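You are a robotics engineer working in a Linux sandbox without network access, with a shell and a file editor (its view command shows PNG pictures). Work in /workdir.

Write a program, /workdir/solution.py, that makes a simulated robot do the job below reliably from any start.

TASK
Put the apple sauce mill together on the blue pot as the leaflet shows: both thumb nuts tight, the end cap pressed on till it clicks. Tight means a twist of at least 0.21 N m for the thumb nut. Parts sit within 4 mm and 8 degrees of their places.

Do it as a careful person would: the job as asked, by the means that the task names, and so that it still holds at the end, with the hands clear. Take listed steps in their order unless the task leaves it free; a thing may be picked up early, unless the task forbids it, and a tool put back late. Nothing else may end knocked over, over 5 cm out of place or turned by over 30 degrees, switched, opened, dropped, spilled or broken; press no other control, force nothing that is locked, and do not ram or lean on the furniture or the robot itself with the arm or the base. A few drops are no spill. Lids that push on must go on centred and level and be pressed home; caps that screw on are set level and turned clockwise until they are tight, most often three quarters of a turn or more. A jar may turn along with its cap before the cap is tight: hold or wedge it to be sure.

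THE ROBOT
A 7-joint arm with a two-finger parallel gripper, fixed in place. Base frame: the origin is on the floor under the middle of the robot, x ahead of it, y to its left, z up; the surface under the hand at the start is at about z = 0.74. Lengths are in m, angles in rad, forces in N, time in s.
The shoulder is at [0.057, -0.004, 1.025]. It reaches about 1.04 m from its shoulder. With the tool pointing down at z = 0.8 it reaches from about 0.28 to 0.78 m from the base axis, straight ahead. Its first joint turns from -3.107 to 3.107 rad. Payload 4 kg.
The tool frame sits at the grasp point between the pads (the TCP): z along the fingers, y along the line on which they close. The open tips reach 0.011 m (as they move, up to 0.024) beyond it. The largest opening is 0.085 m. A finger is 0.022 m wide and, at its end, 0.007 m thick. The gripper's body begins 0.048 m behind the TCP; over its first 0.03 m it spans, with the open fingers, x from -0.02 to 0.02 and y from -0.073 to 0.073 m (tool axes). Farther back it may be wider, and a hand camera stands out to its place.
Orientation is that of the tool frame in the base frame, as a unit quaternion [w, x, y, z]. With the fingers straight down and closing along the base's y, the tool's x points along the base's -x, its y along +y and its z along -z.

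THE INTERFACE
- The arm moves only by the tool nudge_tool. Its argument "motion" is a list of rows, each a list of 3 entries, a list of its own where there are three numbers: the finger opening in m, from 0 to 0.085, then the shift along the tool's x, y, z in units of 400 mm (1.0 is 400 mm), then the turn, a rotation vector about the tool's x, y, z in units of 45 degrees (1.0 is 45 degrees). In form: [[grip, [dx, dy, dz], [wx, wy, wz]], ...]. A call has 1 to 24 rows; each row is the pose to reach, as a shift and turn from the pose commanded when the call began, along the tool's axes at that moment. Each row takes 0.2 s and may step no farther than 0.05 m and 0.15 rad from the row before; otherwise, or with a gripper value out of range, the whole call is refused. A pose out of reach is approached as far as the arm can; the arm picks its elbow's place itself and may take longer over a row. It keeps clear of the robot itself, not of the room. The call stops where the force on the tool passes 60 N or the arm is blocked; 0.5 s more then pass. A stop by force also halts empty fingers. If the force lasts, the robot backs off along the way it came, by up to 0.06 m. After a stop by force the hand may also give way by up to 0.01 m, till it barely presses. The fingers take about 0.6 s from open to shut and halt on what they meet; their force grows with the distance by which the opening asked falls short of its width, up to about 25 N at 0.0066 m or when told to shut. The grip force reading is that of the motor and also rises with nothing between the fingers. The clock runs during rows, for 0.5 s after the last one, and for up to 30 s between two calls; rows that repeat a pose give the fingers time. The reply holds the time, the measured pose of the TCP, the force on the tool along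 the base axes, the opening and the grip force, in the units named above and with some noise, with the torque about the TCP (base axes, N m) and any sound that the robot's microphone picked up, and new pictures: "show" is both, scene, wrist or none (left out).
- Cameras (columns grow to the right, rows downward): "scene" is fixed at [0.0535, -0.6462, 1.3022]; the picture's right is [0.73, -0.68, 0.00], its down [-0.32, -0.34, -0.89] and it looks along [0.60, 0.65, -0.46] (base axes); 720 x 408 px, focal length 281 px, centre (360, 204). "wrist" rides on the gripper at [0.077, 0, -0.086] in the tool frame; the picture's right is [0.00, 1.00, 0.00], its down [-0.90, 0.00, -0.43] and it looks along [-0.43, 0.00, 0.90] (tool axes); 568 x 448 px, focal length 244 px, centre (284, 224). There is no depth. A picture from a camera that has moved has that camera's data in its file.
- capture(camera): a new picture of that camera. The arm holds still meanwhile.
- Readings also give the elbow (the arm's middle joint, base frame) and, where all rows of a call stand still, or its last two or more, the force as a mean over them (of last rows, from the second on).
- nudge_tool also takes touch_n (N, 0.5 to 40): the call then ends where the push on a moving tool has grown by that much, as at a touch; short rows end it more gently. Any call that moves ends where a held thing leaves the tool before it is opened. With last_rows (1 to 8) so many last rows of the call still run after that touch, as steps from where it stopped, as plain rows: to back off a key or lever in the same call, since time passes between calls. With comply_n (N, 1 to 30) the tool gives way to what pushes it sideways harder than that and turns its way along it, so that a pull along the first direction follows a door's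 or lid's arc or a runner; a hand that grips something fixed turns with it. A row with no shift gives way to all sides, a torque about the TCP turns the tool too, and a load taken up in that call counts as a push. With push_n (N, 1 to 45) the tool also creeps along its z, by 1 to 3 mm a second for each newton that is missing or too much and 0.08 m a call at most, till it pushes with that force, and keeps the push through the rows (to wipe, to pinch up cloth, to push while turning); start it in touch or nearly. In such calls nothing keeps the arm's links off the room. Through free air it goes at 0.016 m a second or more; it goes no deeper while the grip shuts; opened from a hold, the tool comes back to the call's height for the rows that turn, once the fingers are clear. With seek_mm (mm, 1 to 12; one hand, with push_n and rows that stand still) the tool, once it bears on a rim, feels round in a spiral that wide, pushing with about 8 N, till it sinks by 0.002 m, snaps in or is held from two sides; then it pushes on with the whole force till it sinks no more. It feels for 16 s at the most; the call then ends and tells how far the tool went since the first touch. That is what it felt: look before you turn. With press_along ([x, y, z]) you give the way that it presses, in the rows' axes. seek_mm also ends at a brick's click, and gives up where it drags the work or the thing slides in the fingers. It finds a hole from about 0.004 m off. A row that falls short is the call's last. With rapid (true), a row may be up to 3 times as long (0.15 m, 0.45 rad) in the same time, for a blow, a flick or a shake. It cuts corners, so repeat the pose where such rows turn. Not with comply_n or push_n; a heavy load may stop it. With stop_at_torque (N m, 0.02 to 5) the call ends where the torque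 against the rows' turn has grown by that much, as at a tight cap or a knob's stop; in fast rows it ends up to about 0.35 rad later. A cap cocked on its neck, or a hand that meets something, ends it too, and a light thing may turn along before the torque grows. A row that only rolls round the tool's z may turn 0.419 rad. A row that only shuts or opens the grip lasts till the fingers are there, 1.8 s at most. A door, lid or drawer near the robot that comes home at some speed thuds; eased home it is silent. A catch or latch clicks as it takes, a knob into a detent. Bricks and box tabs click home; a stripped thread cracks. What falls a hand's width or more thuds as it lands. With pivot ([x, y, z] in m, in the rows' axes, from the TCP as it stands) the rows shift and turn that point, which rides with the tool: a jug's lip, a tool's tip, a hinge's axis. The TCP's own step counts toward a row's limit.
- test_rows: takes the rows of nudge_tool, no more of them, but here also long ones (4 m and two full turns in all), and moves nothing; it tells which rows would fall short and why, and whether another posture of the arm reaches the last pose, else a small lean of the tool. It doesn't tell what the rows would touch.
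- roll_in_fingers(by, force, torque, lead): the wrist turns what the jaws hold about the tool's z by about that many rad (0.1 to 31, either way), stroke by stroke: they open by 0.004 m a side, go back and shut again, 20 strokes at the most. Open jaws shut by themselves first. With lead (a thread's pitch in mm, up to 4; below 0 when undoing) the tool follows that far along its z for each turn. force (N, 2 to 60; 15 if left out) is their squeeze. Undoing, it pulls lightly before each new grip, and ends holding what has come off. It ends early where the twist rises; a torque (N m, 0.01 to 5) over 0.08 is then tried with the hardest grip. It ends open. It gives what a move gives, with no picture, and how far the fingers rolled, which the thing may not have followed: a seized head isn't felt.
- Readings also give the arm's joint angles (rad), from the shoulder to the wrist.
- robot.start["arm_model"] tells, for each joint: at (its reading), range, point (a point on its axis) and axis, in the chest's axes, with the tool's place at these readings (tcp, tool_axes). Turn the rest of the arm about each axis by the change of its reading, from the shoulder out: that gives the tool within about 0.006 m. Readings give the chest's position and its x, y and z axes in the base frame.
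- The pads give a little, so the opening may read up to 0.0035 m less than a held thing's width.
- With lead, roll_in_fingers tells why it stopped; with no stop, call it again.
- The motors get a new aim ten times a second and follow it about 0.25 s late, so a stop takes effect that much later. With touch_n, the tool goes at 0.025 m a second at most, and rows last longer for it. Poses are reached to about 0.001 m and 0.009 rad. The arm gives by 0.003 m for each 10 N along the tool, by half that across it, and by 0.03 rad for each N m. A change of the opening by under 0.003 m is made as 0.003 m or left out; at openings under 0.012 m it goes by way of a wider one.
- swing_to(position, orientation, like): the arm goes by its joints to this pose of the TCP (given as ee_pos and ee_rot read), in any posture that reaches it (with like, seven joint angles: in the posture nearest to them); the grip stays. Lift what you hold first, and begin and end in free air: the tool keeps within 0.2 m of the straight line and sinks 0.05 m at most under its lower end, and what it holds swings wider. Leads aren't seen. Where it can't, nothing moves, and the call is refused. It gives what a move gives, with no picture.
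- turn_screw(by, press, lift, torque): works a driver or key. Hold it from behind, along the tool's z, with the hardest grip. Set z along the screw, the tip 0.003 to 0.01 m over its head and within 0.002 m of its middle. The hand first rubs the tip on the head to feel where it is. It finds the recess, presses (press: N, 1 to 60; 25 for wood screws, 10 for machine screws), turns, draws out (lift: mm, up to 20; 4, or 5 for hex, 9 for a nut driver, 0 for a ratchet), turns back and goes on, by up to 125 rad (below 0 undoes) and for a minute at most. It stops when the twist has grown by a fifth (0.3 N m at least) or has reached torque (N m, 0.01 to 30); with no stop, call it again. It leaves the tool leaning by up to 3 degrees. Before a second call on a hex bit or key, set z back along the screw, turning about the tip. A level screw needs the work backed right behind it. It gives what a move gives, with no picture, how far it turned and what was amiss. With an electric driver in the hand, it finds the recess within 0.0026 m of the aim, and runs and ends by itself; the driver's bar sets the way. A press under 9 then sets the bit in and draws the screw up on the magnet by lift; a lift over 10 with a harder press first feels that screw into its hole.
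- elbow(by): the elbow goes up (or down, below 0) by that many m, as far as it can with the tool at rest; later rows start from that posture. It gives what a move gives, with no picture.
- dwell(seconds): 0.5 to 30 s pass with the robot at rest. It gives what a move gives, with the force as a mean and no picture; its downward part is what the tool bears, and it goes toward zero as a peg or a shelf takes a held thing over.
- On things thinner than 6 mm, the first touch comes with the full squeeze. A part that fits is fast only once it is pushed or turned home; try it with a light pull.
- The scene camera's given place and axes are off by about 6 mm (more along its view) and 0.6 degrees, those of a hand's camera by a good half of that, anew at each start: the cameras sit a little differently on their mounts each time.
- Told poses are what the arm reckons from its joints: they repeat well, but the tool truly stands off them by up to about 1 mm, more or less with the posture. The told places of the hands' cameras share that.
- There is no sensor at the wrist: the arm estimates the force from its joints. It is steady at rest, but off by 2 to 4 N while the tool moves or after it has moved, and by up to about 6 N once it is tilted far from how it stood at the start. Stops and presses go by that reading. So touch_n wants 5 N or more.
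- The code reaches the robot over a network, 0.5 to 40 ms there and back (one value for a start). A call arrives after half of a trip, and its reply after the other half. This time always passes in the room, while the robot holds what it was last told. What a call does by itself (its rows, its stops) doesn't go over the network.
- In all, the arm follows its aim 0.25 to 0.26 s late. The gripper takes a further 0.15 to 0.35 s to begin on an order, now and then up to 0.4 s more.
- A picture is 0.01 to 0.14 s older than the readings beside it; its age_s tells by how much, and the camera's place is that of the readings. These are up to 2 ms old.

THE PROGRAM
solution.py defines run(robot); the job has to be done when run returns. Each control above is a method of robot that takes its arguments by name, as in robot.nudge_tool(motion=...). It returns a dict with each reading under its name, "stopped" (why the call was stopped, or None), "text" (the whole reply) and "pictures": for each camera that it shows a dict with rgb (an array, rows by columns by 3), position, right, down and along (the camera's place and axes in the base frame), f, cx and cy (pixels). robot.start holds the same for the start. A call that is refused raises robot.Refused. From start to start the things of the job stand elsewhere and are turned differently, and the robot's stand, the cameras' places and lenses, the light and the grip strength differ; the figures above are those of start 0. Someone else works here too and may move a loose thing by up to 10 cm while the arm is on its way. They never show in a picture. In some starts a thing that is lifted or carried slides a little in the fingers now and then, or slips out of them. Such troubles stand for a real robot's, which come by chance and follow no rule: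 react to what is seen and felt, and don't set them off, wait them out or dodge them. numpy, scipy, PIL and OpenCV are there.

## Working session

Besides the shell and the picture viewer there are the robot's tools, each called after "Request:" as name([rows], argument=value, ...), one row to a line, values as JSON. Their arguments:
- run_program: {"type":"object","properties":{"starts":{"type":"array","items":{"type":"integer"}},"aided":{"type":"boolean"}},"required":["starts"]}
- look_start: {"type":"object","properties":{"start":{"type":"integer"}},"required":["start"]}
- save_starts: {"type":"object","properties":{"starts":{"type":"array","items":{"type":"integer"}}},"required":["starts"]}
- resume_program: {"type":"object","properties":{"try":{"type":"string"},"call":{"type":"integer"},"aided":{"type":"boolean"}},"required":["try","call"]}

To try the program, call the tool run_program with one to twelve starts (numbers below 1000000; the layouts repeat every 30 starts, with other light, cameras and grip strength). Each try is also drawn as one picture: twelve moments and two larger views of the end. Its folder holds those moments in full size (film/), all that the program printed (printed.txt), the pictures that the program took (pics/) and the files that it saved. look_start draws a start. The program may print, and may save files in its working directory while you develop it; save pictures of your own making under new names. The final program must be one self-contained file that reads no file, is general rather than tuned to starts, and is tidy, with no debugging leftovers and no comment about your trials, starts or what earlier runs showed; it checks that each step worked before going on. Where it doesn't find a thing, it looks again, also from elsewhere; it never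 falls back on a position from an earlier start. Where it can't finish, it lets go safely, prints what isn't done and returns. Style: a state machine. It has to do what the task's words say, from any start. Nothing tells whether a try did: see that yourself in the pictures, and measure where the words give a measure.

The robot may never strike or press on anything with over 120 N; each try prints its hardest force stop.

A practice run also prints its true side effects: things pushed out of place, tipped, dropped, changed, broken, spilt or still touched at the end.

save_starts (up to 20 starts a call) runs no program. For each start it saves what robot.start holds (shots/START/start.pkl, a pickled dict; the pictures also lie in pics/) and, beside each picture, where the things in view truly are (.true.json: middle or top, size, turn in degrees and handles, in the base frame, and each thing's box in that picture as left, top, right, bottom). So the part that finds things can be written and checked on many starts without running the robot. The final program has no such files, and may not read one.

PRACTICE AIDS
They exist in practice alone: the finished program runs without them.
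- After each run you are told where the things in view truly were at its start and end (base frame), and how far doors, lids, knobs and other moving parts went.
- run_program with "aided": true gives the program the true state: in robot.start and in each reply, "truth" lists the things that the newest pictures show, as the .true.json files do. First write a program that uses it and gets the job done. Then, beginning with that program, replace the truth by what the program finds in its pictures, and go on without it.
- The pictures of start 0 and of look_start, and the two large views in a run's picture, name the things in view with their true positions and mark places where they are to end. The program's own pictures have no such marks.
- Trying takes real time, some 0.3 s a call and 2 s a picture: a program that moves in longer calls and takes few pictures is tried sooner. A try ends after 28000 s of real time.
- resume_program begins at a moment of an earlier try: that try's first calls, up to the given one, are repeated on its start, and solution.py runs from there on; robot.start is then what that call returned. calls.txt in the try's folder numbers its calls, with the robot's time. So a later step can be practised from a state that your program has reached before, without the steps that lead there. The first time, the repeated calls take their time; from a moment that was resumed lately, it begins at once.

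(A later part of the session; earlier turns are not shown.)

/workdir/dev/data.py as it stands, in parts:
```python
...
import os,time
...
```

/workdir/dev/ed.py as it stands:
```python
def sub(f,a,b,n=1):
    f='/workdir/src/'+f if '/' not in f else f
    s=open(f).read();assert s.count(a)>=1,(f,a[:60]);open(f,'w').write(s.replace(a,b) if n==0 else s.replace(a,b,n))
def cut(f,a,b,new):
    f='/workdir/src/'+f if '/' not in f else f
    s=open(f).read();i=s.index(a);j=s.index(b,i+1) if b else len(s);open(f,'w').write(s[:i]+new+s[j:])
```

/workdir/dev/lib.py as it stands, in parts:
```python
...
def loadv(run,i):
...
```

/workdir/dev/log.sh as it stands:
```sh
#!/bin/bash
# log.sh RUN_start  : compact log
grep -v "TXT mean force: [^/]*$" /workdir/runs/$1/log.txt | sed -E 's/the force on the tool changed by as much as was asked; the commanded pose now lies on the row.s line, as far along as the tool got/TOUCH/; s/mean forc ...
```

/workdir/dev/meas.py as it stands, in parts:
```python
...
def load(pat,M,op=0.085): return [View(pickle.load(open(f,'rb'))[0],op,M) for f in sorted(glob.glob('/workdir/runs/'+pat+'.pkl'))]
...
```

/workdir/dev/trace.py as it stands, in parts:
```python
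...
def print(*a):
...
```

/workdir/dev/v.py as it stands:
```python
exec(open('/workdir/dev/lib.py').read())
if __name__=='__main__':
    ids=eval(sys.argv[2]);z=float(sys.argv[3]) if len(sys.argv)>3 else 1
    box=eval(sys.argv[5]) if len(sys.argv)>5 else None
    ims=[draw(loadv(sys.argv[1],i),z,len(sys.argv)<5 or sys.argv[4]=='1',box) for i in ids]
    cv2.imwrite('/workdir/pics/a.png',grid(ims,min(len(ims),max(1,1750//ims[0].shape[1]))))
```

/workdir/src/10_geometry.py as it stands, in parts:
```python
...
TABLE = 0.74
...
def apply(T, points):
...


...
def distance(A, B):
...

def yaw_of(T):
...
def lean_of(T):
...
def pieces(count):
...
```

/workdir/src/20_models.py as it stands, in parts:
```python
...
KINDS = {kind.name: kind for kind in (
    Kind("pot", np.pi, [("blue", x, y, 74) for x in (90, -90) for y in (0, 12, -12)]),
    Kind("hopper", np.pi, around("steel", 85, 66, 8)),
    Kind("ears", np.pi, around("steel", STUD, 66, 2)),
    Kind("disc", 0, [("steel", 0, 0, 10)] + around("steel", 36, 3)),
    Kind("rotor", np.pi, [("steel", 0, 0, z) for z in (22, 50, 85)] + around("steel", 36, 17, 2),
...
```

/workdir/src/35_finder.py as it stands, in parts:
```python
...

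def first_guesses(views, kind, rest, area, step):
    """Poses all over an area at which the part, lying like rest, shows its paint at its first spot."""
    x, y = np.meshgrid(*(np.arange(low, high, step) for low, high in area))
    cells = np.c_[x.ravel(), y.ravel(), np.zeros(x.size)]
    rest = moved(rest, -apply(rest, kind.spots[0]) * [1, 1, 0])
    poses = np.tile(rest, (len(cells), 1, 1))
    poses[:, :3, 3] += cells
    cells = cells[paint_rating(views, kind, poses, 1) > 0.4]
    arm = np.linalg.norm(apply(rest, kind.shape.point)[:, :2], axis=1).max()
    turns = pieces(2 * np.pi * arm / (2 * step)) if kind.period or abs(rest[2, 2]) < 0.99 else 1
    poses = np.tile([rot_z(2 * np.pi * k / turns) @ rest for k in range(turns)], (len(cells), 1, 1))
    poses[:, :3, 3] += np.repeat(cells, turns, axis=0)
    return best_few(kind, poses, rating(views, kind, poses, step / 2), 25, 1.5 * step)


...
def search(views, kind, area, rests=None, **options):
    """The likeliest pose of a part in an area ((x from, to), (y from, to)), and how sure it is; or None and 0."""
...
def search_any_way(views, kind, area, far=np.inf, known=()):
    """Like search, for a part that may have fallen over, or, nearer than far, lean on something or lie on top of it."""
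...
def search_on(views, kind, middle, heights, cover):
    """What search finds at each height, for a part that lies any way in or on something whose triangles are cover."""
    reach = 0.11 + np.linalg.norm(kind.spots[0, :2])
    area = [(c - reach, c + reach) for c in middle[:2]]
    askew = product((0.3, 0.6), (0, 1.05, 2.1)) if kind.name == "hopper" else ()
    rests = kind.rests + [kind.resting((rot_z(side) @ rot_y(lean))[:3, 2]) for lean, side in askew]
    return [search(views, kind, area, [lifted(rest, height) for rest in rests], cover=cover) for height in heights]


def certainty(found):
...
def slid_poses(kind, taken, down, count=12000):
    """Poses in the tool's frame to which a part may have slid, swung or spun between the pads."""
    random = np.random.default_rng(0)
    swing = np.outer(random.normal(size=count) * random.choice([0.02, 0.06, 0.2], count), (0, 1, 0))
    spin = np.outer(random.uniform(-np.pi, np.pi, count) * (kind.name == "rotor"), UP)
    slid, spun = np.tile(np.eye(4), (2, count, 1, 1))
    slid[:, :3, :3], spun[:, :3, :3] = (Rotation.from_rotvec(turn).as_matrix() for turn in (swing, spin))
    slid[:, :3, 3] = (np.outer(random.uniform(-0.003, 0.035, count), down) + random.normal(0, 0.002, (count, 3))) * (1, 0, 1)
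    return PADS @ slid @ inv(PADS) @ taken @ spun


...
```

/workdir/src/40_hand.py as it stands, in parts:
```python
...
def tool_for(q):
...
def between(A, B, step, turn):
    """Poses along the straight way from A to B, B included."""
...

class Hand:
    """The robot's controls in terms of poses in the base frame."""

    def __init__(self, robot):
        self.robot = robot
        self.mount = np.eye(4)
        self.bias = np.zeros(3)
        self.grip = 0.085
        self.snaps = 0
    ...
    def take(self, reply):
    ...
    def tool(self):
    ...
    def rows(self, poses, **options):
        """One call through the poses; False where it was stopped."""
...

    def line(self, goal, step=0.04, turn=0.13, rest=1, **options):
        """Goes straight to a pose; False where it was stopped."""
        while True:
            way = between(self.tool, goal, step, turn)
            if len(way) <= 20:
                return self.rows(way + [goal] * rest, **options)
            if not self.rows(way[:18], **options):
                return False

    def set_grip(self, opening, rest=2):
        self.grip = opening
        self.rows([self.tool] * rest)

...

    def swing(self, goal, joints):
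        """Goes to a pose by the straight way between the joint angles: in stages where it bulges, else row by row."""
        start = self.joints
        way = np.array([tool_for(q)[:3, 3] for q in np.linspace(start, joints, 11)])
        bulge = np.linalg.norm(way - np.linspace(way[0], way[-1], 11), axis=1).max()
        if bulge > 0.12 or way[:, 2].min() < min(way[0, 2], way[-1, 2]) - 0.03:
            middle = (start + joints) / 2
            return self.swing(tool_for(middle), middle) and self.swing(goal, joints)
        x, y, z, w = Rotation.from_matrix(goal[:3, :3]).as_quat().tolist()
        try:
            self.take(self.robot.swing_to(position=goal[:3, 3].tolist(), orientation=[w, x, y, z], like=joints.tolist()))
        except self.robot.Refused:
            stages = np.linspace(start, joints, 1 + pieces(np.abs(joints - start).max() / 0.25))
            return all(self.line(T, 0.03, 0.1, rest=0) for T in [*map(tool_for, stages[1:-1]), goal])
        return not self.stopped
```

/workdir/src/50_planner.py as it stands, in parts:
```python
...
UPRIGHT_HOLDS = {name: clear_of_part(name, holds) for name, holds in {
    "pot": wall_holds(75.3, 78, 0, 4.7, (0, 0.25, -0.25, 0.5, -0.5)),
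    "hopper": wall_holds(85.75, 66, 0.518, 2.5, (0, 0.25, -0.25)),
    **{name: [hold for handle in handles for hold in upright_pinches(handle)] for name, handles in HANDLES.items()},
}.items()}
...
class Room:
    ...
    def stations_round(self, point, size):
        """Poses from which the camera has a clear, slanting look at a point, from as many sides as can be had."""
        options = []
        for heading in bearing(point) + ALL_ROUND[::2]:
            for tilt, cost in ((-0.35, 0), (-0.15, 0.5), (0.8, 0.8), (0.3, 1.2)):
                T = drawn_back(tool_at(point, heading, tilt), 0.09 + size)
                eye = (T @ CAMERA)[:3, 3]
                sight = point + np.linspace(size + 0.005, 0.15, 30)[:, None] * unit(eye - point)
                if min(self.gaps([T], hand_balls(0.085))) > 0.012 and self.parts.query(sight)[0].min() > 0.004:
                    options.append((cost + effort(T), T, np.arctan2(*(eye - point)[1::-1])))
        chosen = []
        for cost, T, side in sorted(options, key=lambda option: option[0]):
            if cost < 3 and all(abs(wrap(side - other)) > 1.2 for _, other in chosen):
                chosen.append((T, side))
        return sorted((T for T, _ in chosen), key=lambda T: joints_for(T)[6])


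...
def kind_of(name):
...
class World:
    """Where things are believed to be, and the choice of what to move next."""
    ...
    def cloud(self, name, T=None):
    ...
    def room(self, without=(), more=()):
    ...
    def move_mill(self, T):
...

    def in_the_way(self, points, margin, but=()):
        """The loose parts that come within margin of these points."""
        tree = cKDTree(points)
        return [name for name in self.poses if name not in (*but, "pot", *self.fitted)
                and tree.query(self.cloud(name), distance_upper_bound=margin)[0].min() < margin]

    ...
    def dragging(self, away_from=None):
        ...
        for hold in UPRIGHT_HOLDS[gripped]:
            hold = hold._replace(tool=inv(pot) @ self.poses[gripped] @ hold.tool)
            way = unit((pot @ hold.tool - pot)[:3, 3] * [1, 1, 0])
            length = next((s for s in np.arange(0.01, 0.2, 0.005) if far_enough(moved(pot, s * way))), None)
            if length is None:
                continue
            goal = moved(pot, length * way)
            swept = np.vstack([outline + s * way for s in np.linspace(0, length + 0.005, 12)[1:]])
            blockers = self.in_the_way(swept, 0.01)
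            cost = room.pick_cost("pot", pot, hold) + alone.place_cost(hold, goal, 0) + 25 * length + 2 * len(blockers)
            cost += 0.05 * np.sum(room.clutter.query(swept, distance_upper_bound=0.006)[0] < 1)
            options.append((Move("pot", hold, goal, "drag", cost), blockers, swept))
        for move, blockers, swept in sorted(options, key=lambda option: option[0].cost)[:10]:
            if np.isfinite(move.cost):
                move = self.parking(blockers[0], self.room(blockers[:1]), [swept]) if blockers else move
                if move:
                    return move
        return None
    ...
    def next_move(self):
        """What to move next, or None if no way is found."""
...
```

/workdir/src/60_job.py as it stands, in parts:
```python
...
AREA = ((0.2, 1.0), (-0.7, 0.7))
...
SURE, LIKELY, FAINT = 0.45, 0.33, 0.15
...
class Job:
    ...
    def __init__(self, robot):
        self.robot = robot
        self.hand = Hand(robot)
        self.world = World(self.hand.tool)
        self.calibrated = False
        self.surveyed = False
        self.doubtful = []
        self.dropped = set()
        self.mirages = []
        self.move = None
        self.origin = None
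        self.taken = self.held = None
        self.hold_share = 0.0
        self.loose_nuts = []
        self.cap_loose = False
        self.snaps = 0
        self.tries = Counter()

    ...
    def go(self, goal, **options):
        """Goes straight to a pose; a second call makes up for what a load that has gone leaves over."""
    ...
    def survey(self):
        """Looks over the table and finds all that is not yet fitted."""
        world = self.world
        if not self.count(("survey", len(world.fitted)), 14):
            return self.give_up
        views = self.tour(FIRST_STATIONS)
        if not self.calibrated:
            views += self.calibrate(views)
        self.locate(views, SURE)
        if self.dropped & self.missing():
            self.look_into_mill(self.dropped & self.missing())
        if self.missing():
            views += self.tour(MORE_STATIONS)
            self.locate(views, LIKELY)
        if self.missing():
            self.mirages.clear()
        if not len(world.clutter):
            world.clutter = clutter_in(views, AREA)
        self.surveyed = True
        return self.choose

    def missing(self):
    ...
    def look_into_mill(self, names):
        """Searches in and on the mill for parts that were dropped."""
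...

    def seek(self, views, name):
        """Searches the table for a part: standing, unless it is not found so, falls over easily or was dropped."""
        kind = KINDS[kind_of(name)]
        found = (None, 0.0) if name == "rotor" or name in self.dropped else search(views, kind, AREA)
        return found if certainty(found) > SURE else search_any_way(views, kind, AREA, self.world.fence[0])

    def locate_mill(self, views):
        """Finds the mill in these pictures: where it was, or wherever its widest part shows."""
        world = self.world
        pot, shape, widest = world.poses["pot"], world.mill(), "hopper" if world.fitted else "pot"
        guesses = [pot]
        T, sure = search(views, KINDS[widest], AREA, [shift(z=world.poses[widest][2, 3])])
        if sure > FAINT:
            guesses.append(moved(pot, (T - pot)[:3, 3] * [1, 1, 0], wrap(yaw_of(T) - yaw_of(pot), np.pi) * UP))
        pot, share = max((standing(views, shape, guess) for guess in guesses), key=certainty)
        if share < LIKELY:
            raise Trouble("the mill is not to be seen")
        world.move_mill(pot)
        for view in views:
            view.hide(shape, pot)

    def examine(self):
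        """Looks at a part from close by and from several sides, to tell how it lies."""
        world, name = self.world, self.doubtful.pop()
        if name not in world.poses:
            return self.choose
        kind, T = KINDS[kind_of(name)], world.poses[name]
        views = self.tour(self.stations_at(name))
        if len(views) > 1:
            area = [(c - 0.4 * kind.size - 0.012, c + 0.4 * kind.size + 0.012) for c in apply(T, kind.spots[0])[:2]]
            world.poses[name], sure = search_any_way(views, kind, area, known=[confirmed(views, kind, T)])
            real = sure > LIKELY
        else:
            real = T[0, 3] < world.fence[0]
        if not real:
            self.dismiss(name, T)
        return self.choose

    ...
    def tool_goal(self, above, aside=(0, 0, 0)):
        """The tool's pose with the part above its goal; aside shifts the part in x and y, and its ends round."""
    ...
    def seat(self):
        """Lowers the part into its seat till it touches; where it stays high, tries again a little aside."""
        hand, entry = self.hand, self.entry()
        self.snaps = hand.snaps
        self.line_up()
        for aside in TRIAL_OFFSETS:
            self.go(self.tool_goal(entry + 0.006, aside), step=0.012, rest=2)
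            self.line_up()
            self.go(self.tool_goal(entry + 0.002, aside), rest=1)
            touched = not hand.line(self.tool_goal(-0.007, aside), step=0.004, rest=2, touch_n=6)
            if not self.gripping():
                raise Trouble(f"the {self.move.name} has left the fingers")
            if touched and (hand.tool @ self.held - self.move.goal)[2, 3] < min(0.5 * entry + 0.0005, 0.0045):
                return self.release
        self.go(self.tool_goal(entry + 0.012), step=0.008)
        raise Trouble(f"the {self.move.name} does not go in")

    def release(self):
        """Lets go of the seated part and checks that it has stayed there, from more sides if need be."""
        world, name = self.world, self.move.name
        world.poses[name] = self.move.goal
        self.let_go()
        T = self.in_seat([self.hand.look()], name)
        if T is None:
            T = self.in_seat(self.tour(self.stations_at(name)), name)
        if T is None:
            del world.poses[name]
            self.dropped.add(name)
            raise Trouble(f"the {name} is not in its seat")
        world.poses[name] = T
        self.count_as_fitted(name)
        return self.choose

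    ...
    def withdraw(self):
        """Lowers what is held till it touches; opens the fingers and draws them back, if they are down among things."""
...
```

View /workdir/pics/a.png

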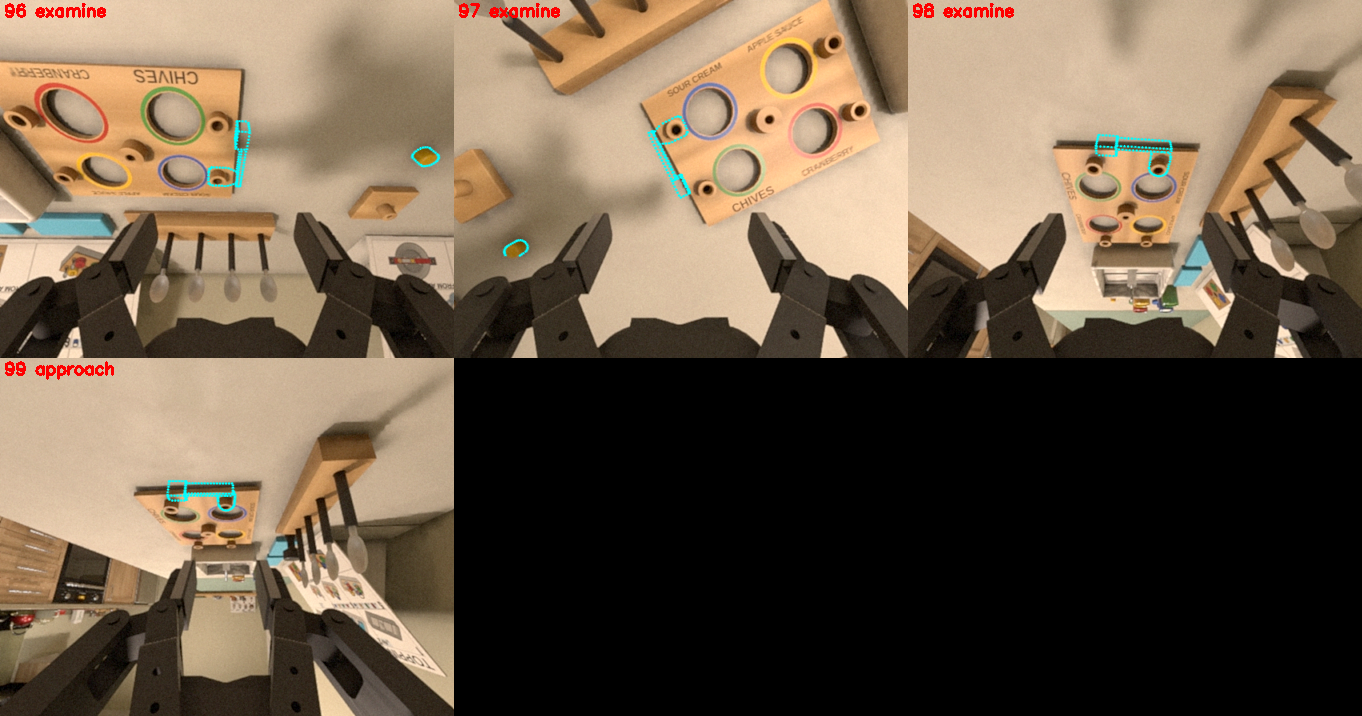

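```bash
cd /workdir; cp -r src dev/old/src_032; python - <<'E'
exec(open('dev/ed.py').read())
cut('40_hand.py','    def line(self','    def set_grip','''    def line(self, goal, step=0.04, turn=0.13, rest=1, **options):
        """Goes straight to a pose; False where it was stopped."""
        for _ in range((len(between(self.tool, goal, step, turn)) - 3) // 18):
            if not self.rows(between(self.tool, goal, step, turn)[:18], **options):
                return False
        return self.rows((between(self.tool, goal, step, turn) + [goal] * rest)[:24], **options)

''')
cut('40_hand.py','    def swing(self',None,'''    def swing(self, goal, joints):
        """Goes to a pose by the straight way between the joint angles; False where it was stopped."""
        stages = straight_stages(self.joints, joints)
        return all(self.swing_once(T, q) for T, q in zip([*map(tool_for, stages[:-1]), goal], stages))

    def swing_once(self, goal, joints):
        """One call by the joints or, where that is refused, the same way row by row."""
        x, y, z, w = Rotation.from_matrix(goal[:3, :3]).as_quat().tolist()
        try:
            self.take(self.robot.swing_to(position=goal[:3, 3].tolist(), orientation=[w, x, y, z], like=joints.tolist()))
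        except self.robot.Refused:
            stages = np.linspace(self.joints, joints, 1 + pieces(np.abs(joints - self.joints).max() / 0.25))
            return all(self.line(T, 0.03, 0.1, rest=0) for T in [*map(tool_for, stages[1:-1]), goal])
        return not self.stopped
''')
sub('40_hand.py','''class Hand:''','''def straight_stages(a, b):
    """Joint angles on the way from a to b, b included, between which the tool neither bulges far nor dips."""
    way = np.array([tool_for(q)[:3, 3] for q in np.linspace(a, b, 11)])
    bulge = np.linalg.norm(way - np.linspace(way[0], way[-1], 11), axis=1).max()
    if bulge > 0.12 or way[:, 2].min() < min(way[0, 2], way[-1, 2]) - 0.03:
        return straight_stages(a, (a + b) / 2) + straight_stages((a + b) / 2, b)
    return [b]


class Hand:''')
sub('35_finder.py','random.uniform(-np.pi, np.pi, count) * (kind.name == "rotor")','random.uniform(-np.pi / 2, np.pi / 2, count) * (kind.name == "rotor")')
sub('60_job.py','''            self.go(self.tool_goal(entry + 0.002, aside), rest=1)
''','''            self.go(self.tool_goal(entry + 0.002, aside), rest=1)
            if distance(hand.tool, self.tool_goal(entry + 0.002, aside)) > 0.004:
                break
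''')
sub('50_planner.py','''            blockers = self.in_the_way(swept, 0.01)
''','''            blockers = self.in_the_way(swept[beside.query(swept)[0] > 0.012], 0.01)
''')
sub('50_planner.py','''        options = []
        for hold in UPRIGHT_HOLDS[gripped]:''','''        options, beside = [], cKDTree(outline)
        for hold in UPRIGHT_HOLDS[gripped]:''')
sub('50_planner.py','''    def in_the_way(self''','''    def doubt(self, name, T):
        """How much less likely a part is to lie at T because other things are known to stand on the table there."""
        points = self.cloud(name, T)
        low = points[points[:, 2] < TABLE + 0.01]
        return 0.2 * np.sum(self.room(self.poses).clutter.query(low)[0] < 0.01) / (len(low) + 1)

    def in_the_way(self''')
cut('60_job.py','    def seek(self','    def locate_mill','''    def seek(self, views, name):
        """Searches the table for a part: standing, unless it is not found so, falls over easily or was dropped."""
        world, kind = self.world, KINDS[kind_of(name)]
        found = (None, 0.0) if name == "rotor" or name in self.dropped else search(views, kind, AREA)
        if certainty(found) > SURE:
            return found
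        areas = [AREA, square(self.dropped[name], 0.17)] if name in self.dropped else [AREA]
        found = [search_any_way(views, kind, area, world.fence[0]) for area in areas]
        return max(((T, sure and sure - world.doubt(name, T)) for T, sure in found), key=certainty)

''')
sub('60_job.py','''            area = [(c - 0.4 * kind.size - 0.012, c + 0.4 * kind.size + 0.012) for c in apply(T, kind.spots[0])[:2]]
''','''            area = square(apply(T, kind.spots[0]), 0.4 * kind.size + 0.012)
''')
sub('60_job.py','real = sure > LIKELY\n','real = sure - world.doubt(name, T) > LIKELY\n')
sub('35_finder.py','''    reach = 0.11 + np.linalg.norm(kind.spots[0, :2])
    area = [(c - reach, c + reach) for c in middle[:2]]
''','''    area = square(middle, 0.11 + np.linalg.norm(kind.spots[0, :2]))
''')
sub('35_finder.py','''def first_guesses(''','''def square(middle, half):
    return [(c - half, c + half) for c in middle[:2]]


def first_guesses(''')
sub('60_job.py','self.dropped = set()','self.dropped = {}')
sub('60_job.py','''        if self.dropped & self.missing():
            self.look_into_mill(self.dropped & self.missing())''','''        lost = self.missing() & set(self.dropped)
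        if lost:
            self.look_into_mill(lost)''')
sub('60_job.py','''            del world.poses[name]
            self.dropped.add(name)
''','''            self.dropped[name] = world.poses.pop(name)[:3, 3]
''')
sub('60_job.py','''            self.dropped.add(name)
        self.withdraw()''','''            self.dropped[name] = self.hand.tool[:3, 3]
        self.withdraw()''')
E
grep -n "dropped" src/60_job.py; export OMP_NUM_THREADS=1; cat > dev/q1.py <<'E'
exec(open('/workdir/dev/lib.py').read())
import glob,time
f=sorted(glob.glob('/workdir/runs/032_start65/world*.pk'))
for g in f:
    w=World(np.eye(4));w.__dict__.update(pickle.load(open(g,'rb')))
    if 'crank' in w.poses: print((w.poses['crank'][:3,3]*1e3).round(),w.doubt('crank',w.poses['crank']))
w=World(np.eye(4));w.__dict__.update(pickle.load(open(f[1],'rb')))
for k in range(4):
    t=time.time();m=w.next_move();print(m and (m.name,m.purpose,m.cost,m.goal[:3,3]*1e3,np.degrees(lean_of(m.goal))),time.time()-t)
    if not m: break
    if m.purpose=='drag': w.move_mill(m.goal)
    else: w.poses[m.name]=m.goal;w.parked.add(m.name)
    if m.purpose=='fit': break
E
python dev/q1.py
```

```text
48:        self.dropped = {}
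129:        lost = self.missing() & set(self.dropped)
146:        """Searches in and on the mill for parts that were dropped."""
219:        """Searches the table for a part: standing, unless it is not found so, falls over easily or was dropped."""
221:        found = (None, 0.0) if name == "rotor" or name in self.dropped else search(views, kind, AREA)
224:        areas = [AREA, square(self.dropped[name], 0.17)] if name in self.dropped else [AREA]
451:            self.dropped[name] = world.poses.pop(name)[:3, 3]
553:            self.dropped[name] = self.hand.tool[:3, 3]
[667. -23. 740.] 0.0
[633.  57. 756.] 0.0
[ 694. -330.  751.] 0.10877192982456142
[ 703. -329.  751.] 0.10149253731343284
[634.  57. 756.] 0.0
[ 738. -330.  751.] 0.1044776119402985
[ 706. -337.  751.] 0.12437810945273632
[634.  57. 756.] 0.0
[ 694. -330.  751.] 0.10726817042606518
[ 706. -337.  751.] 0.12587064676616916
[634.  56. 756.] 0.0
[ 641. -330.  754.] 0.14029850746268657
('pot', 'drag', np.float64(5.60987852984425), array([598.42, 207.87, 740.  ]), np.float64(8.537736462515939e-07)) 2.2090625762939453
('crank', 'park', np.float64(9.778193536173244), array([453.57,   0.64, 755.53]), np.float64(155.97349342132082)) 1.8033239841461182
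('crank', 'park', np.float64(6.7256699955353385), array([485.65, 439.91, 749.26]), np.float64(57.295779513082316)) 2.2542312145233154
('crank', 'fit', np.float64(5.161992987636391), array([598.08, 208.55, 879.  ]), np.float64(8.537736462515939e-07)) 0.056586503982543945
```

```bash
cd /workdir; dev/log.sh 032_start62 170 | grep -n -A14 "MOVE fit bar" | head -60; grep -n "touch_n" runs/032_start62/calls.txt | cut -c1-150 | sed -n 8,22p
```

```text
144:[461 #246] MOVE fit bar pitch -8 cost 1.0 lean 0>0 from [384.3 109.3 740. ] to [658.8 82.3 865. ]
145-[461 #246] APPROACH bar
146-[468 #250] conf bar v 66 [-0.3 -0.3 0. 0. 0. 0. ] sure 0.65
147-[470 #252] conf bar v 67 [0.2 -0.1 0. 0. 0. 0.1] sure 0.66
148-[477 #256] held v 68 [-0.7 0.1 1.6 0.1 -0.3 -0.2] share 0.85 w24.2
149-[487 #260] held v 69 [-0.9 0.2 0.9 -0.1 0.1 -0.2] share 0.72 w24.2
150-[487 #260] mill v 69 [0.1 0.5 0. ] share 0.64
151-[489 #262] held v 70 [-0.8 0.2 1.3 0.1 -0.2 -0.3] share 0.72 w24.2
152-[489 #262] mill v 70 [0.1 -0.3 0. ] share 0.64
153-[493 #264] TXT stopped in row 9: TOUCH | z907.1 F [1.4 -0.2 1.7] w24.2
154-[493 #264] lowered [0.7 -0. 14.2] stop
155-[494 #266] held v 71 [-0.8 0.2 1. 0.1 -0.3 -0.2] share 0.72 w24.2
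156-[494 #266] mill v 71 [-0.2 0.1 0. ] share 0.64
157-[498 #268] TXT stopped in row 9: TOUCH | z907.0 F [0.3 0.1 1.8] w24.2
158-[498 #268] lowered [0.6 -0.6 14.4] stop
--
216:[592 #337] MOVE fit bar pitch -8 cost 1.0 lean 0>0 from [384.7 109.5 740. ] to [658.9 82.4 865. ]
217-[592 #337] APPROACH bar
218-[611 #341] conf bar v 90 [0.1 0.3 0. 0. 0. 0. ] sure 0.68
219-[613 #343] conf bar v 91 [-0.2 -0.4 0. 0. 0. 0.1] sure 0.68
220-[618 #347] held v 92 [0.5 -0.1 0.9 0.1 -0. 0.1] share 0.87 w24.2
221-[626 #351] held v 93 [0.3 0.2 0.2 -0. 0.3 0.1] share 0.72 w24.2
222-[626 #351] mill v 93 [-0.1 0.1 -0. ] share 0.66
223-[628 #353] held v 94 [0.4 0.2 0.3 -0. 0.3 0.1] share 0.69 w24.2
224-[628 #353] mill v 94 [-0. -0. -0.] share 0.65
225-[631 #355] TXT stopped in row 9: TOUCH | z906.3 F [0.3 -0.8 2.7] w24.2
226-[631 #355] lowered [0.4 -0.8 14.3] stop
227-[633 #357] held v 95 [0.4 0.2 0.3 0.1 0.3 0.1] share 0.72 w24.2
228-[633 #357] mill v 95 [-0.1 -0.1 -0. ] share 0.64
229-[636 #359] TXT stopped in row 9: TOUCH | z906.7 F [1.3 -2.7 1.6] w24.2
230-[636 #359] lowered [-0.1 -0.6 14.7] stop
--
288:[728 #428] MOVE fit bar pitch -32 cost 1.3 lean 0>0 from [385.1 109.7 740. ] to [659.2 82.4 865. ]
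289-[728 #428] APPROACH bar
290-[741 #432] conf bar v 114 [-0.4 -0.4 0. 0. 0. 0.1] sure 0.64
291-[743 #434] conf bar v 115 [0.1 0.1 0. 0. 0. 0. ] sure 0.66
292-[749 #438] held v 116 [0.2 0.2 1.2 0.1 0.2 -0.1] share 0.80 w24.2
293-[756 #442] held v 117 [1.9 -0. 4.1 0.1 1.1 -0. ] share 0.74 w24.2
294-[756 #442] mill v 117 [0.4 -0.8 0. ] share 0.65
295-[758 #444] held v 118 [1.9 0. 4.1 0.1 1.1 -0. ] share 0.71 w24.2
296-[758 #444] mill v 118 [0.1 0.1 0. ] share 0.63
297-[762 #446] TXT stopped in row 13: TOUCH | z895.7 F [-2.3 -0.9 2.7] w24.2
298-[762 #446] lowered [0.4 -0.4 -1.2] stop
299-[765 #449] seated bar v 119 [-0. -0.2 -0.2] rel [-0.1 0.1] share 0.63
300-[765 #449] >>> the bar is in place
301-[765 #449] MOVE fit first nut pitch -8 cost 0.3 lean 0>0 from [450.5 161.1 740. ] to [579.2 147.5 881. ]
302-[765 #449] APPROACH first nut
```

```bash
cd /workdir; sed -n 255,272p runs/032_start62/calls.txt | cut -c1-170; cat > solution.py <<'E'
import numpy as np
from scipy.spatial.transform import Rotation
def run(robot):
    r=robot.start
    def show(t,r): print(t,np.round(np.array(r['ee_pos'])*1e3,1),r['ft_force'],r['grip_width'],r.get('stopped'))
    show('start',r)
    w,x,y,z=r['ee_rot'];R=Rotation.from_quat([x,y,z,w]).as_matrix()
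    def down(mm,n,**k):
        return robot.nudge_tool(motion=[[0.0,(R.T@np.array([0,0,-mm*1e-3*(i+1)/n])/0.4).tolist(),[0,0,0]] for i in range(n)],**k)
    for f in (10,15,20,28):
        r=down(18,9,touch_n=f);show(f,r)
        if r['ee_pos'][2]<0.897: break
    robot.capture(camera='wrist')
E
```

```text
255 476.6 s capture
256 480.2 s nudge_tool
257 486.5 s swing_to
258 487.4 s nudge_tool
259 487.4 s capture
260 489.2 s nudge_tool
261 489.2 s capture
262 490.4 s nudge_tool
263 492.7 s nudge_tool
264 494.2 s nudge_tool
265 494.2 s capture
266 495.5 s nudge_tool
267 497.8 s nudge_tool
268 499.3 s nudge_tool
269 499.3 s capture
270 500.6 s nudge_tool
271 502.9 s nudge_tool
272 504.5 s nudge_tool
```

Request:
resume_program(try="032_start62", call=263)

```text
start 62: the program ran to its end; ended at 499 s after 5 calls; force stops 0; side effects: mill bar is still touched; picture: runs/033_start62/film.png
truly, at the start (base frame, m): mill pot middle [0.69, 0.099, 0.813], turned 139.0 degrees; mill hopper middle [0.651, 0.424, 0.773], turned -78.0 degrees; sieve disc middle [0.58, -0.105, 0.75], turned -90.0 degrees; mill rotor middle [0.658, -0.128, 0.781], turned -118.0 degrees; spacer sleeve middle [0.513, 0.453, 0.755], turned 20.0 degrees; bridge bar middle [0.383, 0.11, 0.745], turned 96.0 degrees; mill crank middle [0.666, -0.211, 0.761], turned 36.0 degrees; thumb nut middle [0.45, 0.161, 0.749], turned -79.0 degrees; end cap middle [0.456, -0.159, 0.748], turned 41.0 degrees; rotor rest middle [0.715, -0.105, 0.756], turned -90.0 degrees; topping spoon middle [0.775, -0.29, 0.809], turned -90.0 degrees; topping spoon middle [0.775, -0.39, 0.809], turned -90.0 degrees; caddy deck middle [0.615, -0.458, 0.754], turned -90.0 degrees; spoon block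 middle [0.775, -0.395, 0.755], turned -90.0 degrees
truly, at the end (base frame, m): mill pot middle [0.659, 0.081, 0.813], turned 139.0 degrees; mill hopper middle [0.659, 0.082, 0.832], turned -41.0 degrees; sieve disc middle [0.658, 0.083, 0.812], turned -99.0 degrees; mill rotor middle [0.658, 0.084, 0.855], turned 145.0 degrees; spacer sleeve middle [0.658, 0.084, 0.849], turned -17.0 degrees; bridge bar middle [0.661, 0.084, 0.885], turned -40.0 degrees; thumb nut middle [0.45, 0.161, 0.749], turned -79.0 degrees; end cap middle [0.456, -0.159, 0.748], turned 41.0 degrees; rotor rest middle [0.715, -0.105, 0.756], turned -90.0 degrees; apple sauce mill leaflet middle [0.945, 0.016, 0.873], turned -91.0 degrees
start [661.   81.3 907.5] [-0.5, 0.8, 2.4] 0.0242 stopped in row 9: the force on the tool changed by as much as was asked; the commanded pose now lies on the row's line, as far along as the tool got
10 [661.1  81.5 907.5] [-0.1, 0.8, 2.2] 0.0242 stopped in row 5: the force on the tool changed by as much as was asked; the commanded pose now lies on the row's line, as far along as the tool got
15 [661.3  81.5 907.5] [0.8, 0.1, 1.0] 0.0242 stopped in row 8: the force on the tool changed by as much as was asked; the commanded pose now lies on the row's line, as far along as the tool got
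20 [661.7  81.8 907.4] [0.4, -0.2, 0.3] 0.0242 stopped in row 9: the force on the tool changed by as much as was asked; the commanded pose now lies on the row's line, as far along as the tool got
28 [662.2  81.8 907.5] [-4.8, -1.7, 24.3] 0.0242 None
```

```bash
cd /workdir; cat > solution.py <<'E'
import numpy as np
from scipy.spatial.transform import Rotation
def run(robot):
    r=robot.start
    def show(t,r): print(t,round(r['clock'],1),np.round(np.array(r['ee_pos'])*1e3,1),r['ft_force'],r['grip_width'],r.get('stopped'),[l for l in r['text'].split('\n') if not l.startswith(('clock','ee_','ft_','wrist_t','grip_w','grasp_f','joint','elbow','chest'))])
    show('start',r)
    w,x,y,z=r['ee_rot'];R=Rotation.from_quat([x,y,z,w]).as_matrix()
    r=robot.nudge_tool(motion=[[0.0,[0,0,0],[0,0,0]]]*4,push_n=8,seek_mm=3,press_along=(R.T@np.array([0,0,-1.])).tolist());show('seek',r)
    robot.capture(camera='wrist')
E
```

```text
(no output)
```

Request:
resume_program(try="032_start62", call=263)

```text
start 62: the program ran to its end; ended at 508 s after 2 calls; force stops 0; side effects: mill bar is still touched; picture: runs/034_start62/film.png
truly, at the start (base frame, m): mill pot middle [0.69, 0.099, 0.813], turned 139.0 degrees; mill hopper middle [0.651, 0.424, 0.773], turned -78.0 degrees; sieve disc middle [0.58, -0.105, 0.75], turned -90.0 degrees; mill rotor middle [0.658, -0.128, 0.781], turned -118.0 degrees; spacer sleeve middle [0.513, 0.453, 0.755], turned 20.0 degrees; bridge bar middle [0.383, 0.11, 0.745], turned 96.0 degrees; mill crank middle [0.666, -0.211, 0.761], turned 36.0 degrees; thumb nut middle [0.45, 0.161, 0.749], turned -79.0 degrees; end cap middle [0.456, -0.159, 0.748], turned 41.0 degrees; rotor rest middle [0.715, -0.105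, 0.756], turned -90.0 degrees; topping spoon middle [0.775, -0.29, 0.809], turned -90.0 degrees; topping spoon middle [0.775, -0.39, 0.809], turned -90.0 degrees; caddy deck middle [0.615, -0.458, 0.754], turned -90.0 degrees; spoon block middle [0.775, -0.395, 0.755], turned -90.0 degrees
truly, at the end (base frame, m): mill pot middle [0.657, 0.082, 0.813], turned 138.0 degrees; mill hopper middle [0.657, 0.083, 0.832], turned -42.0 degrees; sieve disc middle [0.657, 0.084, 0.812], turned -100.0 degrees; mill rotor middle [0.659, 0.085, 0.855], turned 145.0 degrees; spacer sleeve middle [0.658, 0.085, 0.849], turned -17.0 degrees; bridge bar middle [0.662, 0.086, 0.886], turned -39.0 degrees; thumb nut middle [0.45, 0.161, 0.749], turned -79.0 degrees; end cap middle [0.456, -0.159, 0.748], turned 41.0 degrees; rotor rest middle [0.715, -0.105, 0.756], turned -90.0 degrees; apple sauce mill leaflet middle [0.945, 0.016, 0.873], turned -91.0 degrees
start 491.0 [661.   81.3 907.5] [-0.5, 0.8, 2.4] 0.0242 stopped in row 9: the force on the tool changed by as much as was asked; the commanded pose now lies on the row's line, as far along as the tool got ["stopped in row 9: the force on the tool changed by as much as was asked; the commanded pose now lies on the row's line, as far along as the tool got"]
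seek 508.1 [664.   84.1 907.7] [-3.5, 3.3, 8.1] 0.0242 None ['mean force: [0.21, -0.43, 7.85]', 'the tool went since the first touch: [0.0027, 0.0027, 0.0001]']
```

```bash
cd /workdir; ls runs/034_start62 runs/034_start62/pics runs/034_start62/film; python - <<'E'
import cv2,glob
f=sorted(glob.glob('/workdir/runs/034_start62/pics/*wrist.png'))[-1];g=sorted(glob.glob('/workdir/runs/033_start62/pics/*wrist.png'))[-1]
import numpy as np
a=[cv2.resize(cv2.imread(x),None,fx=1.6,fy=1.6,interpolation=cv2.INTER_CUBIC) for x in (g,f)]
cv2.imwrite('/workdir/pics/a.png',np.hstack(a))
E
```

```text
runs/034_start62:
calls.txt
film
film.png
pics
printed.txt
solution.py

runs/034_start62/film:
00_489s.png
01_489s.png
02_489s.png
03_489s.png
04_489s.png
05_489s.png
06_508s.png
07_508s.png
08_508s.png
09_508s.png
10_508s.png
11_508s.png

runs/034_start62/pics:
302_wrist.json
302_wrist.png
```

View /workdir/pics/a.png

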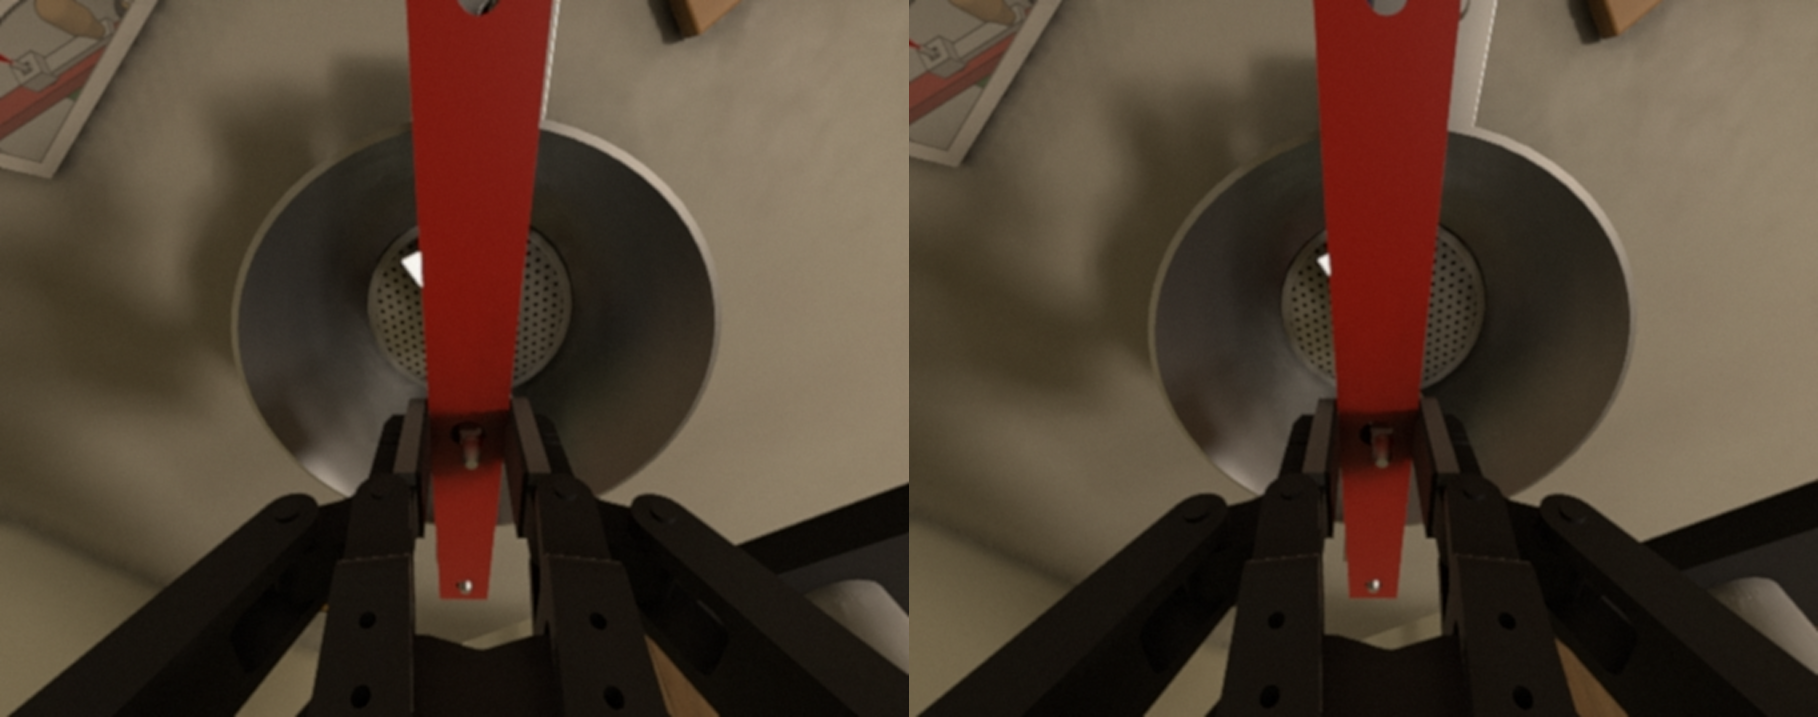

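```bash
cd /workdir; export OMP_NUM_THREADS=1; dev/log.sh 032_start62 150 | sed -n 1,150p | grep -i "mill v\|seated\|MOVE\|mount\|>>>" ; cat > dev/q3.py <<'E'
exec(open('/workdir/dev/lib.py').read())
for i in (69,70,93,117,119):
    d=loadv('032_start62',i)
    print(i,{k:(np.round(v[:2,3]*1e3,1).tolist(),round(np.degrees(yaw_of(v)),1)) for k,v in d['poses'].items() if k in d['fitted']+['pot']})
E
python dev/q3.py; python dev/v.py 032_start62 '[69,70,117]' 1.1
```

```text
[50 #31] mount [-3.7 1.9 2.5 5.4 -4.7 -0.7] 0.66
[50 #31] mill v 10 [-2.5 3.5 0.7] share 0.63
[50 #31] mill v 10 [-0. 0. -0.] share 0.63
[115 #55] mill v 18 [-0. 0. 0.] share 0.61
[115 #55] mill v 18 [-0. -0. 0.] share 0.61
[144 #61] MOVE drag pot pitch 0 cost 1.2 lean 0>0 from [690.6 98.7 740. ] to [657.4 76.3 740. ]
[158 #65] mill v 21 [0. -0.3 -0. ] share 0.65
[159 #67] mill v 22 [-0. 0. -0.] share 0.72
[198 #85] mill v 26 [0.4 -1.1 -2. ] share 0.67
[198 #85] mill v 26 [0. 0. 0.] share 0.67
[198 #85] MOVE fit hopper pitch 0 cost 0.7 lean 0>0 from [651.7 424.1 740. ] to [659. 77.1 799. ]
[228 #99] mill v 30 [-0.1 -0.1 -0. ] share 0.60
[230 #101] mill v 31 [-0.3 0.1 -0. ] share 0.59
[236 #106] seated hopper v 32 [1.1 0.5 -0. ] rel [-0.5 -1.1] share 0.51
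[236 #106] >>> the hopper is in place
[236 #106] MOVE park rotor pitch 24 cost 1.5 lean 33>0 from [641.3 -108.5 741. ] to [524.5 280. 740. ]
[266 #125] MOVE fit disc pitch 0 cost 0.3 lean 0>0 from [579.9 -105.2 740. ] to [658.6 77.1 802. ]
[286 #139] mill v 41 [0.1 -0.1 0. ] share 0.69
[289 #141] mill v 42 [0.1 -0.1 0. ] share 0.68
[295 #146] seated disc v 43 [0.2 -0.4 -0. ] rel [-0.4 0.2] share 0.65
[295 #146] >>> the disc is in place
[295 #146] MOVE fit rotor pitch 0 cost 0.1 lean 0>0 from [523.9 280.7 739.3] to [659. 76.5 807. ]
[300 #150] >>> approach: the rotor is not where it was
[328 #171] mill v 50 [-0.1 0.3 0.4] share 0.54
[328 #171] mill v 50 [-0.6 -0.2 0.2] share 0.54
[359 #180] MOVE fit rotor pitch 0 cost 1.1 lean 33>0 from [467.7 234.6 741.3] to [658.9 76.8 807. ]
[412 #217] mill v 57 [0.3 4.6 2.9] share 0.60
[419 #220] mill v 58 [0.4 0.4 0. ] share 0.58
[425 #225] seated rotor v 59 [-0.3 0.5 1. ] rel [0.2 -0.1] share 0.47
[425 #225] >>> the rotor is in place
[425 #225] MOVE fit sleeve pitch 0 cost 0.0 lean 0>0 from [513.9 452.7 740. ] to [659.3 82.4 834. ]
[450 #239] mill v 63 [-0.7 0.2 0. ] share 0.59
[452 #241] mill v 64 [0.1 -0.3 -0. ] share 0.60
[461 #246] seated sleeve v 65 [-0.1 0.9 0. ] rel [0.8 -0.7] share 0.41
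[461 #246] >>> the sleeve is in place
[461 #246] MOVE fit bar pitch -8 cost 1.0 lean 0>0 from [384.3 109.3 740. ] to [658.8 82.3 865. ]
[487 #260] mill v 69 [0.1 0.5 0. ] share 0.64
69 {'pot': ([658.8, 82.2], np.float64(140.3)), 'hopper': ([659.8, 82.7], np.float64(-39.7)), 'disc': ([659.0, 81.8], np.float64(-4.3)), 'sleeve': ([658.6, 83.3], np.float64(-37.2)), 'rotor': ([658.7, 82.4], np.float64(141.2))}
70 {'pot': ([658.9, 82.7], np.float64(140.3)), 'hopper': ([659.9, 83.2], np.float64(-39.7)), 'disc': ([659.1, 82.3], np.float64(-4.3)), 'sleeve': ([658.7, 83.8], np.float64(-37.2)), 'rotor': ([658.8, 82.9], np.float64(141.2))}
93 {'pot': ([659.0, 82.4], np.float64(140.7)), 'hopper': ([660.0, 82.9], np.float64(-39.3)), 'disc': ([659.2, 82.0], np.float64(-3.8)), 'sleeve': ([658.8, 83.4], np.float64(-36.7)), 'rotor': ([658.9, 82.5], np.float64(141.7))}
117 {'pot': ([659.2, 82.4], np.float64(140.7)), 'hopper': ([660.3, 82.9], np.float64(-39.3)), 'disc': ([659.4, 82.0], np.float64(-3.8)), 'sleeve': ([659.0, 83.5], np.float64(-36.7)), 'rotor': ([659.1, 82.6], np.float64(141.7))}
119 {'pot': ([659.7, 81.7], np.float64(140.7)), 'hopper': ([660.8, 82.2], np.float64(-39.3)), 'disc': ([659.9, 81.3], np.float64(-3.8)), 'sleeve': ([659.5, 82.8], np.float64(-36.7)), 'rotor': ([659.7, 81.9], np.float64(141.7))}
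```

View /workdir/pics/a.png

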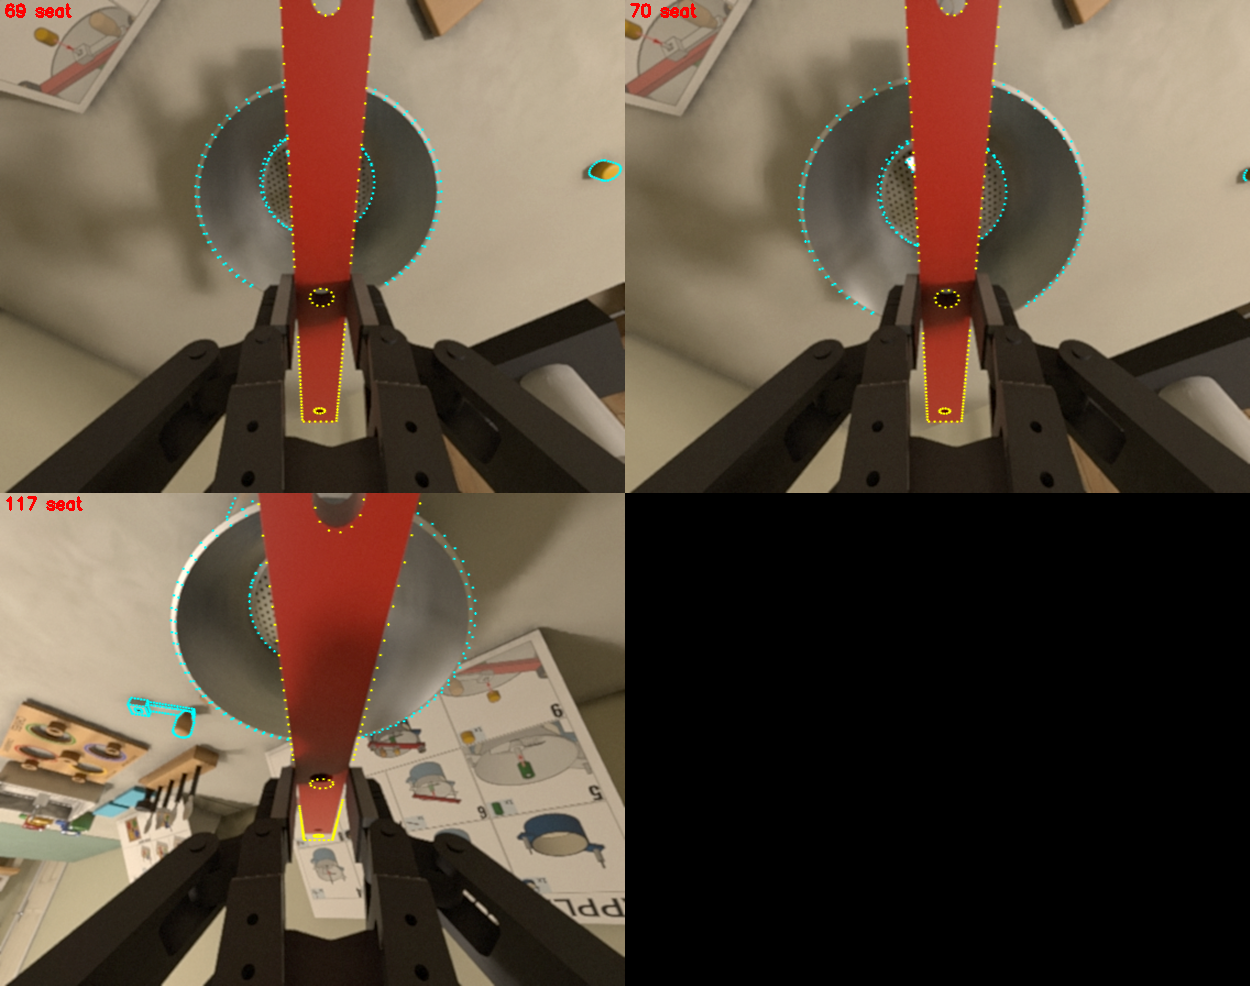

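```bash
cd /workdir; dev/log.sh 032_start62 220 | awk -F'[][ ]' '$2>=295 && $2<=420' | grep -v "search\|conf" | head -50
```

```text
[295 #146] seated disc v 43 [0.2 -0.4 -0. ] rel [-0.4 0.2] share 0.65
[295 #146] >>> the disc is in place
[295 #146] MOVE fit rotor pitch 0 cost 0.1 lean 0>0 from [523.9 280.7 739.3] to [659. 76.5 807. ]
[295 #146] APPROACH rotor
[300 #150] >>> approach: the rotor is not where it was
[300 #150] RECOVER 
[304 #152] SURVEY 
[328 #171] mill v 50 [-0.1 0.3 0.4] share 0.54
[328 #171] mill v 50 [-0.6 -0.2 0.2] share 0.54
[328 #171] found {'pot': [659, 77, 740], 'bar': [384, 109, 740], 'sleeve': [514, 453, 740], 'cap': [457, -159, 740], 'first nut': [450, 161, 740], 'second nut': [456, 460, 740], 'crank': [639, -229, 740], 'rotor': [467, 
[328 #171] EXAMINE 
[359 #180] MOVE fit rotor pitch 0 cost 1.1 lean 33>0 from [467.7 234.6 741.3] to [658.9 76.8 807. ]
[359 #180] APPROACH rotor
[379 #191] held v 56 [-0.6 0.1 0. 0.1 -0.2 0.2] share 0.62 w10.1
[388 #197] swing ended at [1. 0.8 1.3 1.7 2.1 -0.4 -1.9] not [0.2 0.4 0.1 1.6 1.1 0.5 -0.6]
[393 #202] swing ended at [0.8 1.2 1.6 1.4 2. -0.5 -2.3] not [0.5 0.8 0.7 1.3 1.1 0.5 -0.8]
[399 #208] swing ended at [0.6 1.4 1.8 1.2 2. -0.5 -2.5] not [0.5 1. 0.8 1.2 1. 0.4 -0.9]
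[412 #217] held v 57 [0.8 0.2 -0.2 8.1 -1. -170.6] share 0.59 w10.1
[412 #217] mill v 57 [0.3 4.6 2.9] share 0.60
[419 #220] held v 58 [1.1 -0.3 -0.7 6.9 -1. -170.7] share 0.56 w10.1
[419 #220] mill v 58 [0.4 0.4 0. ] share 0.58
```

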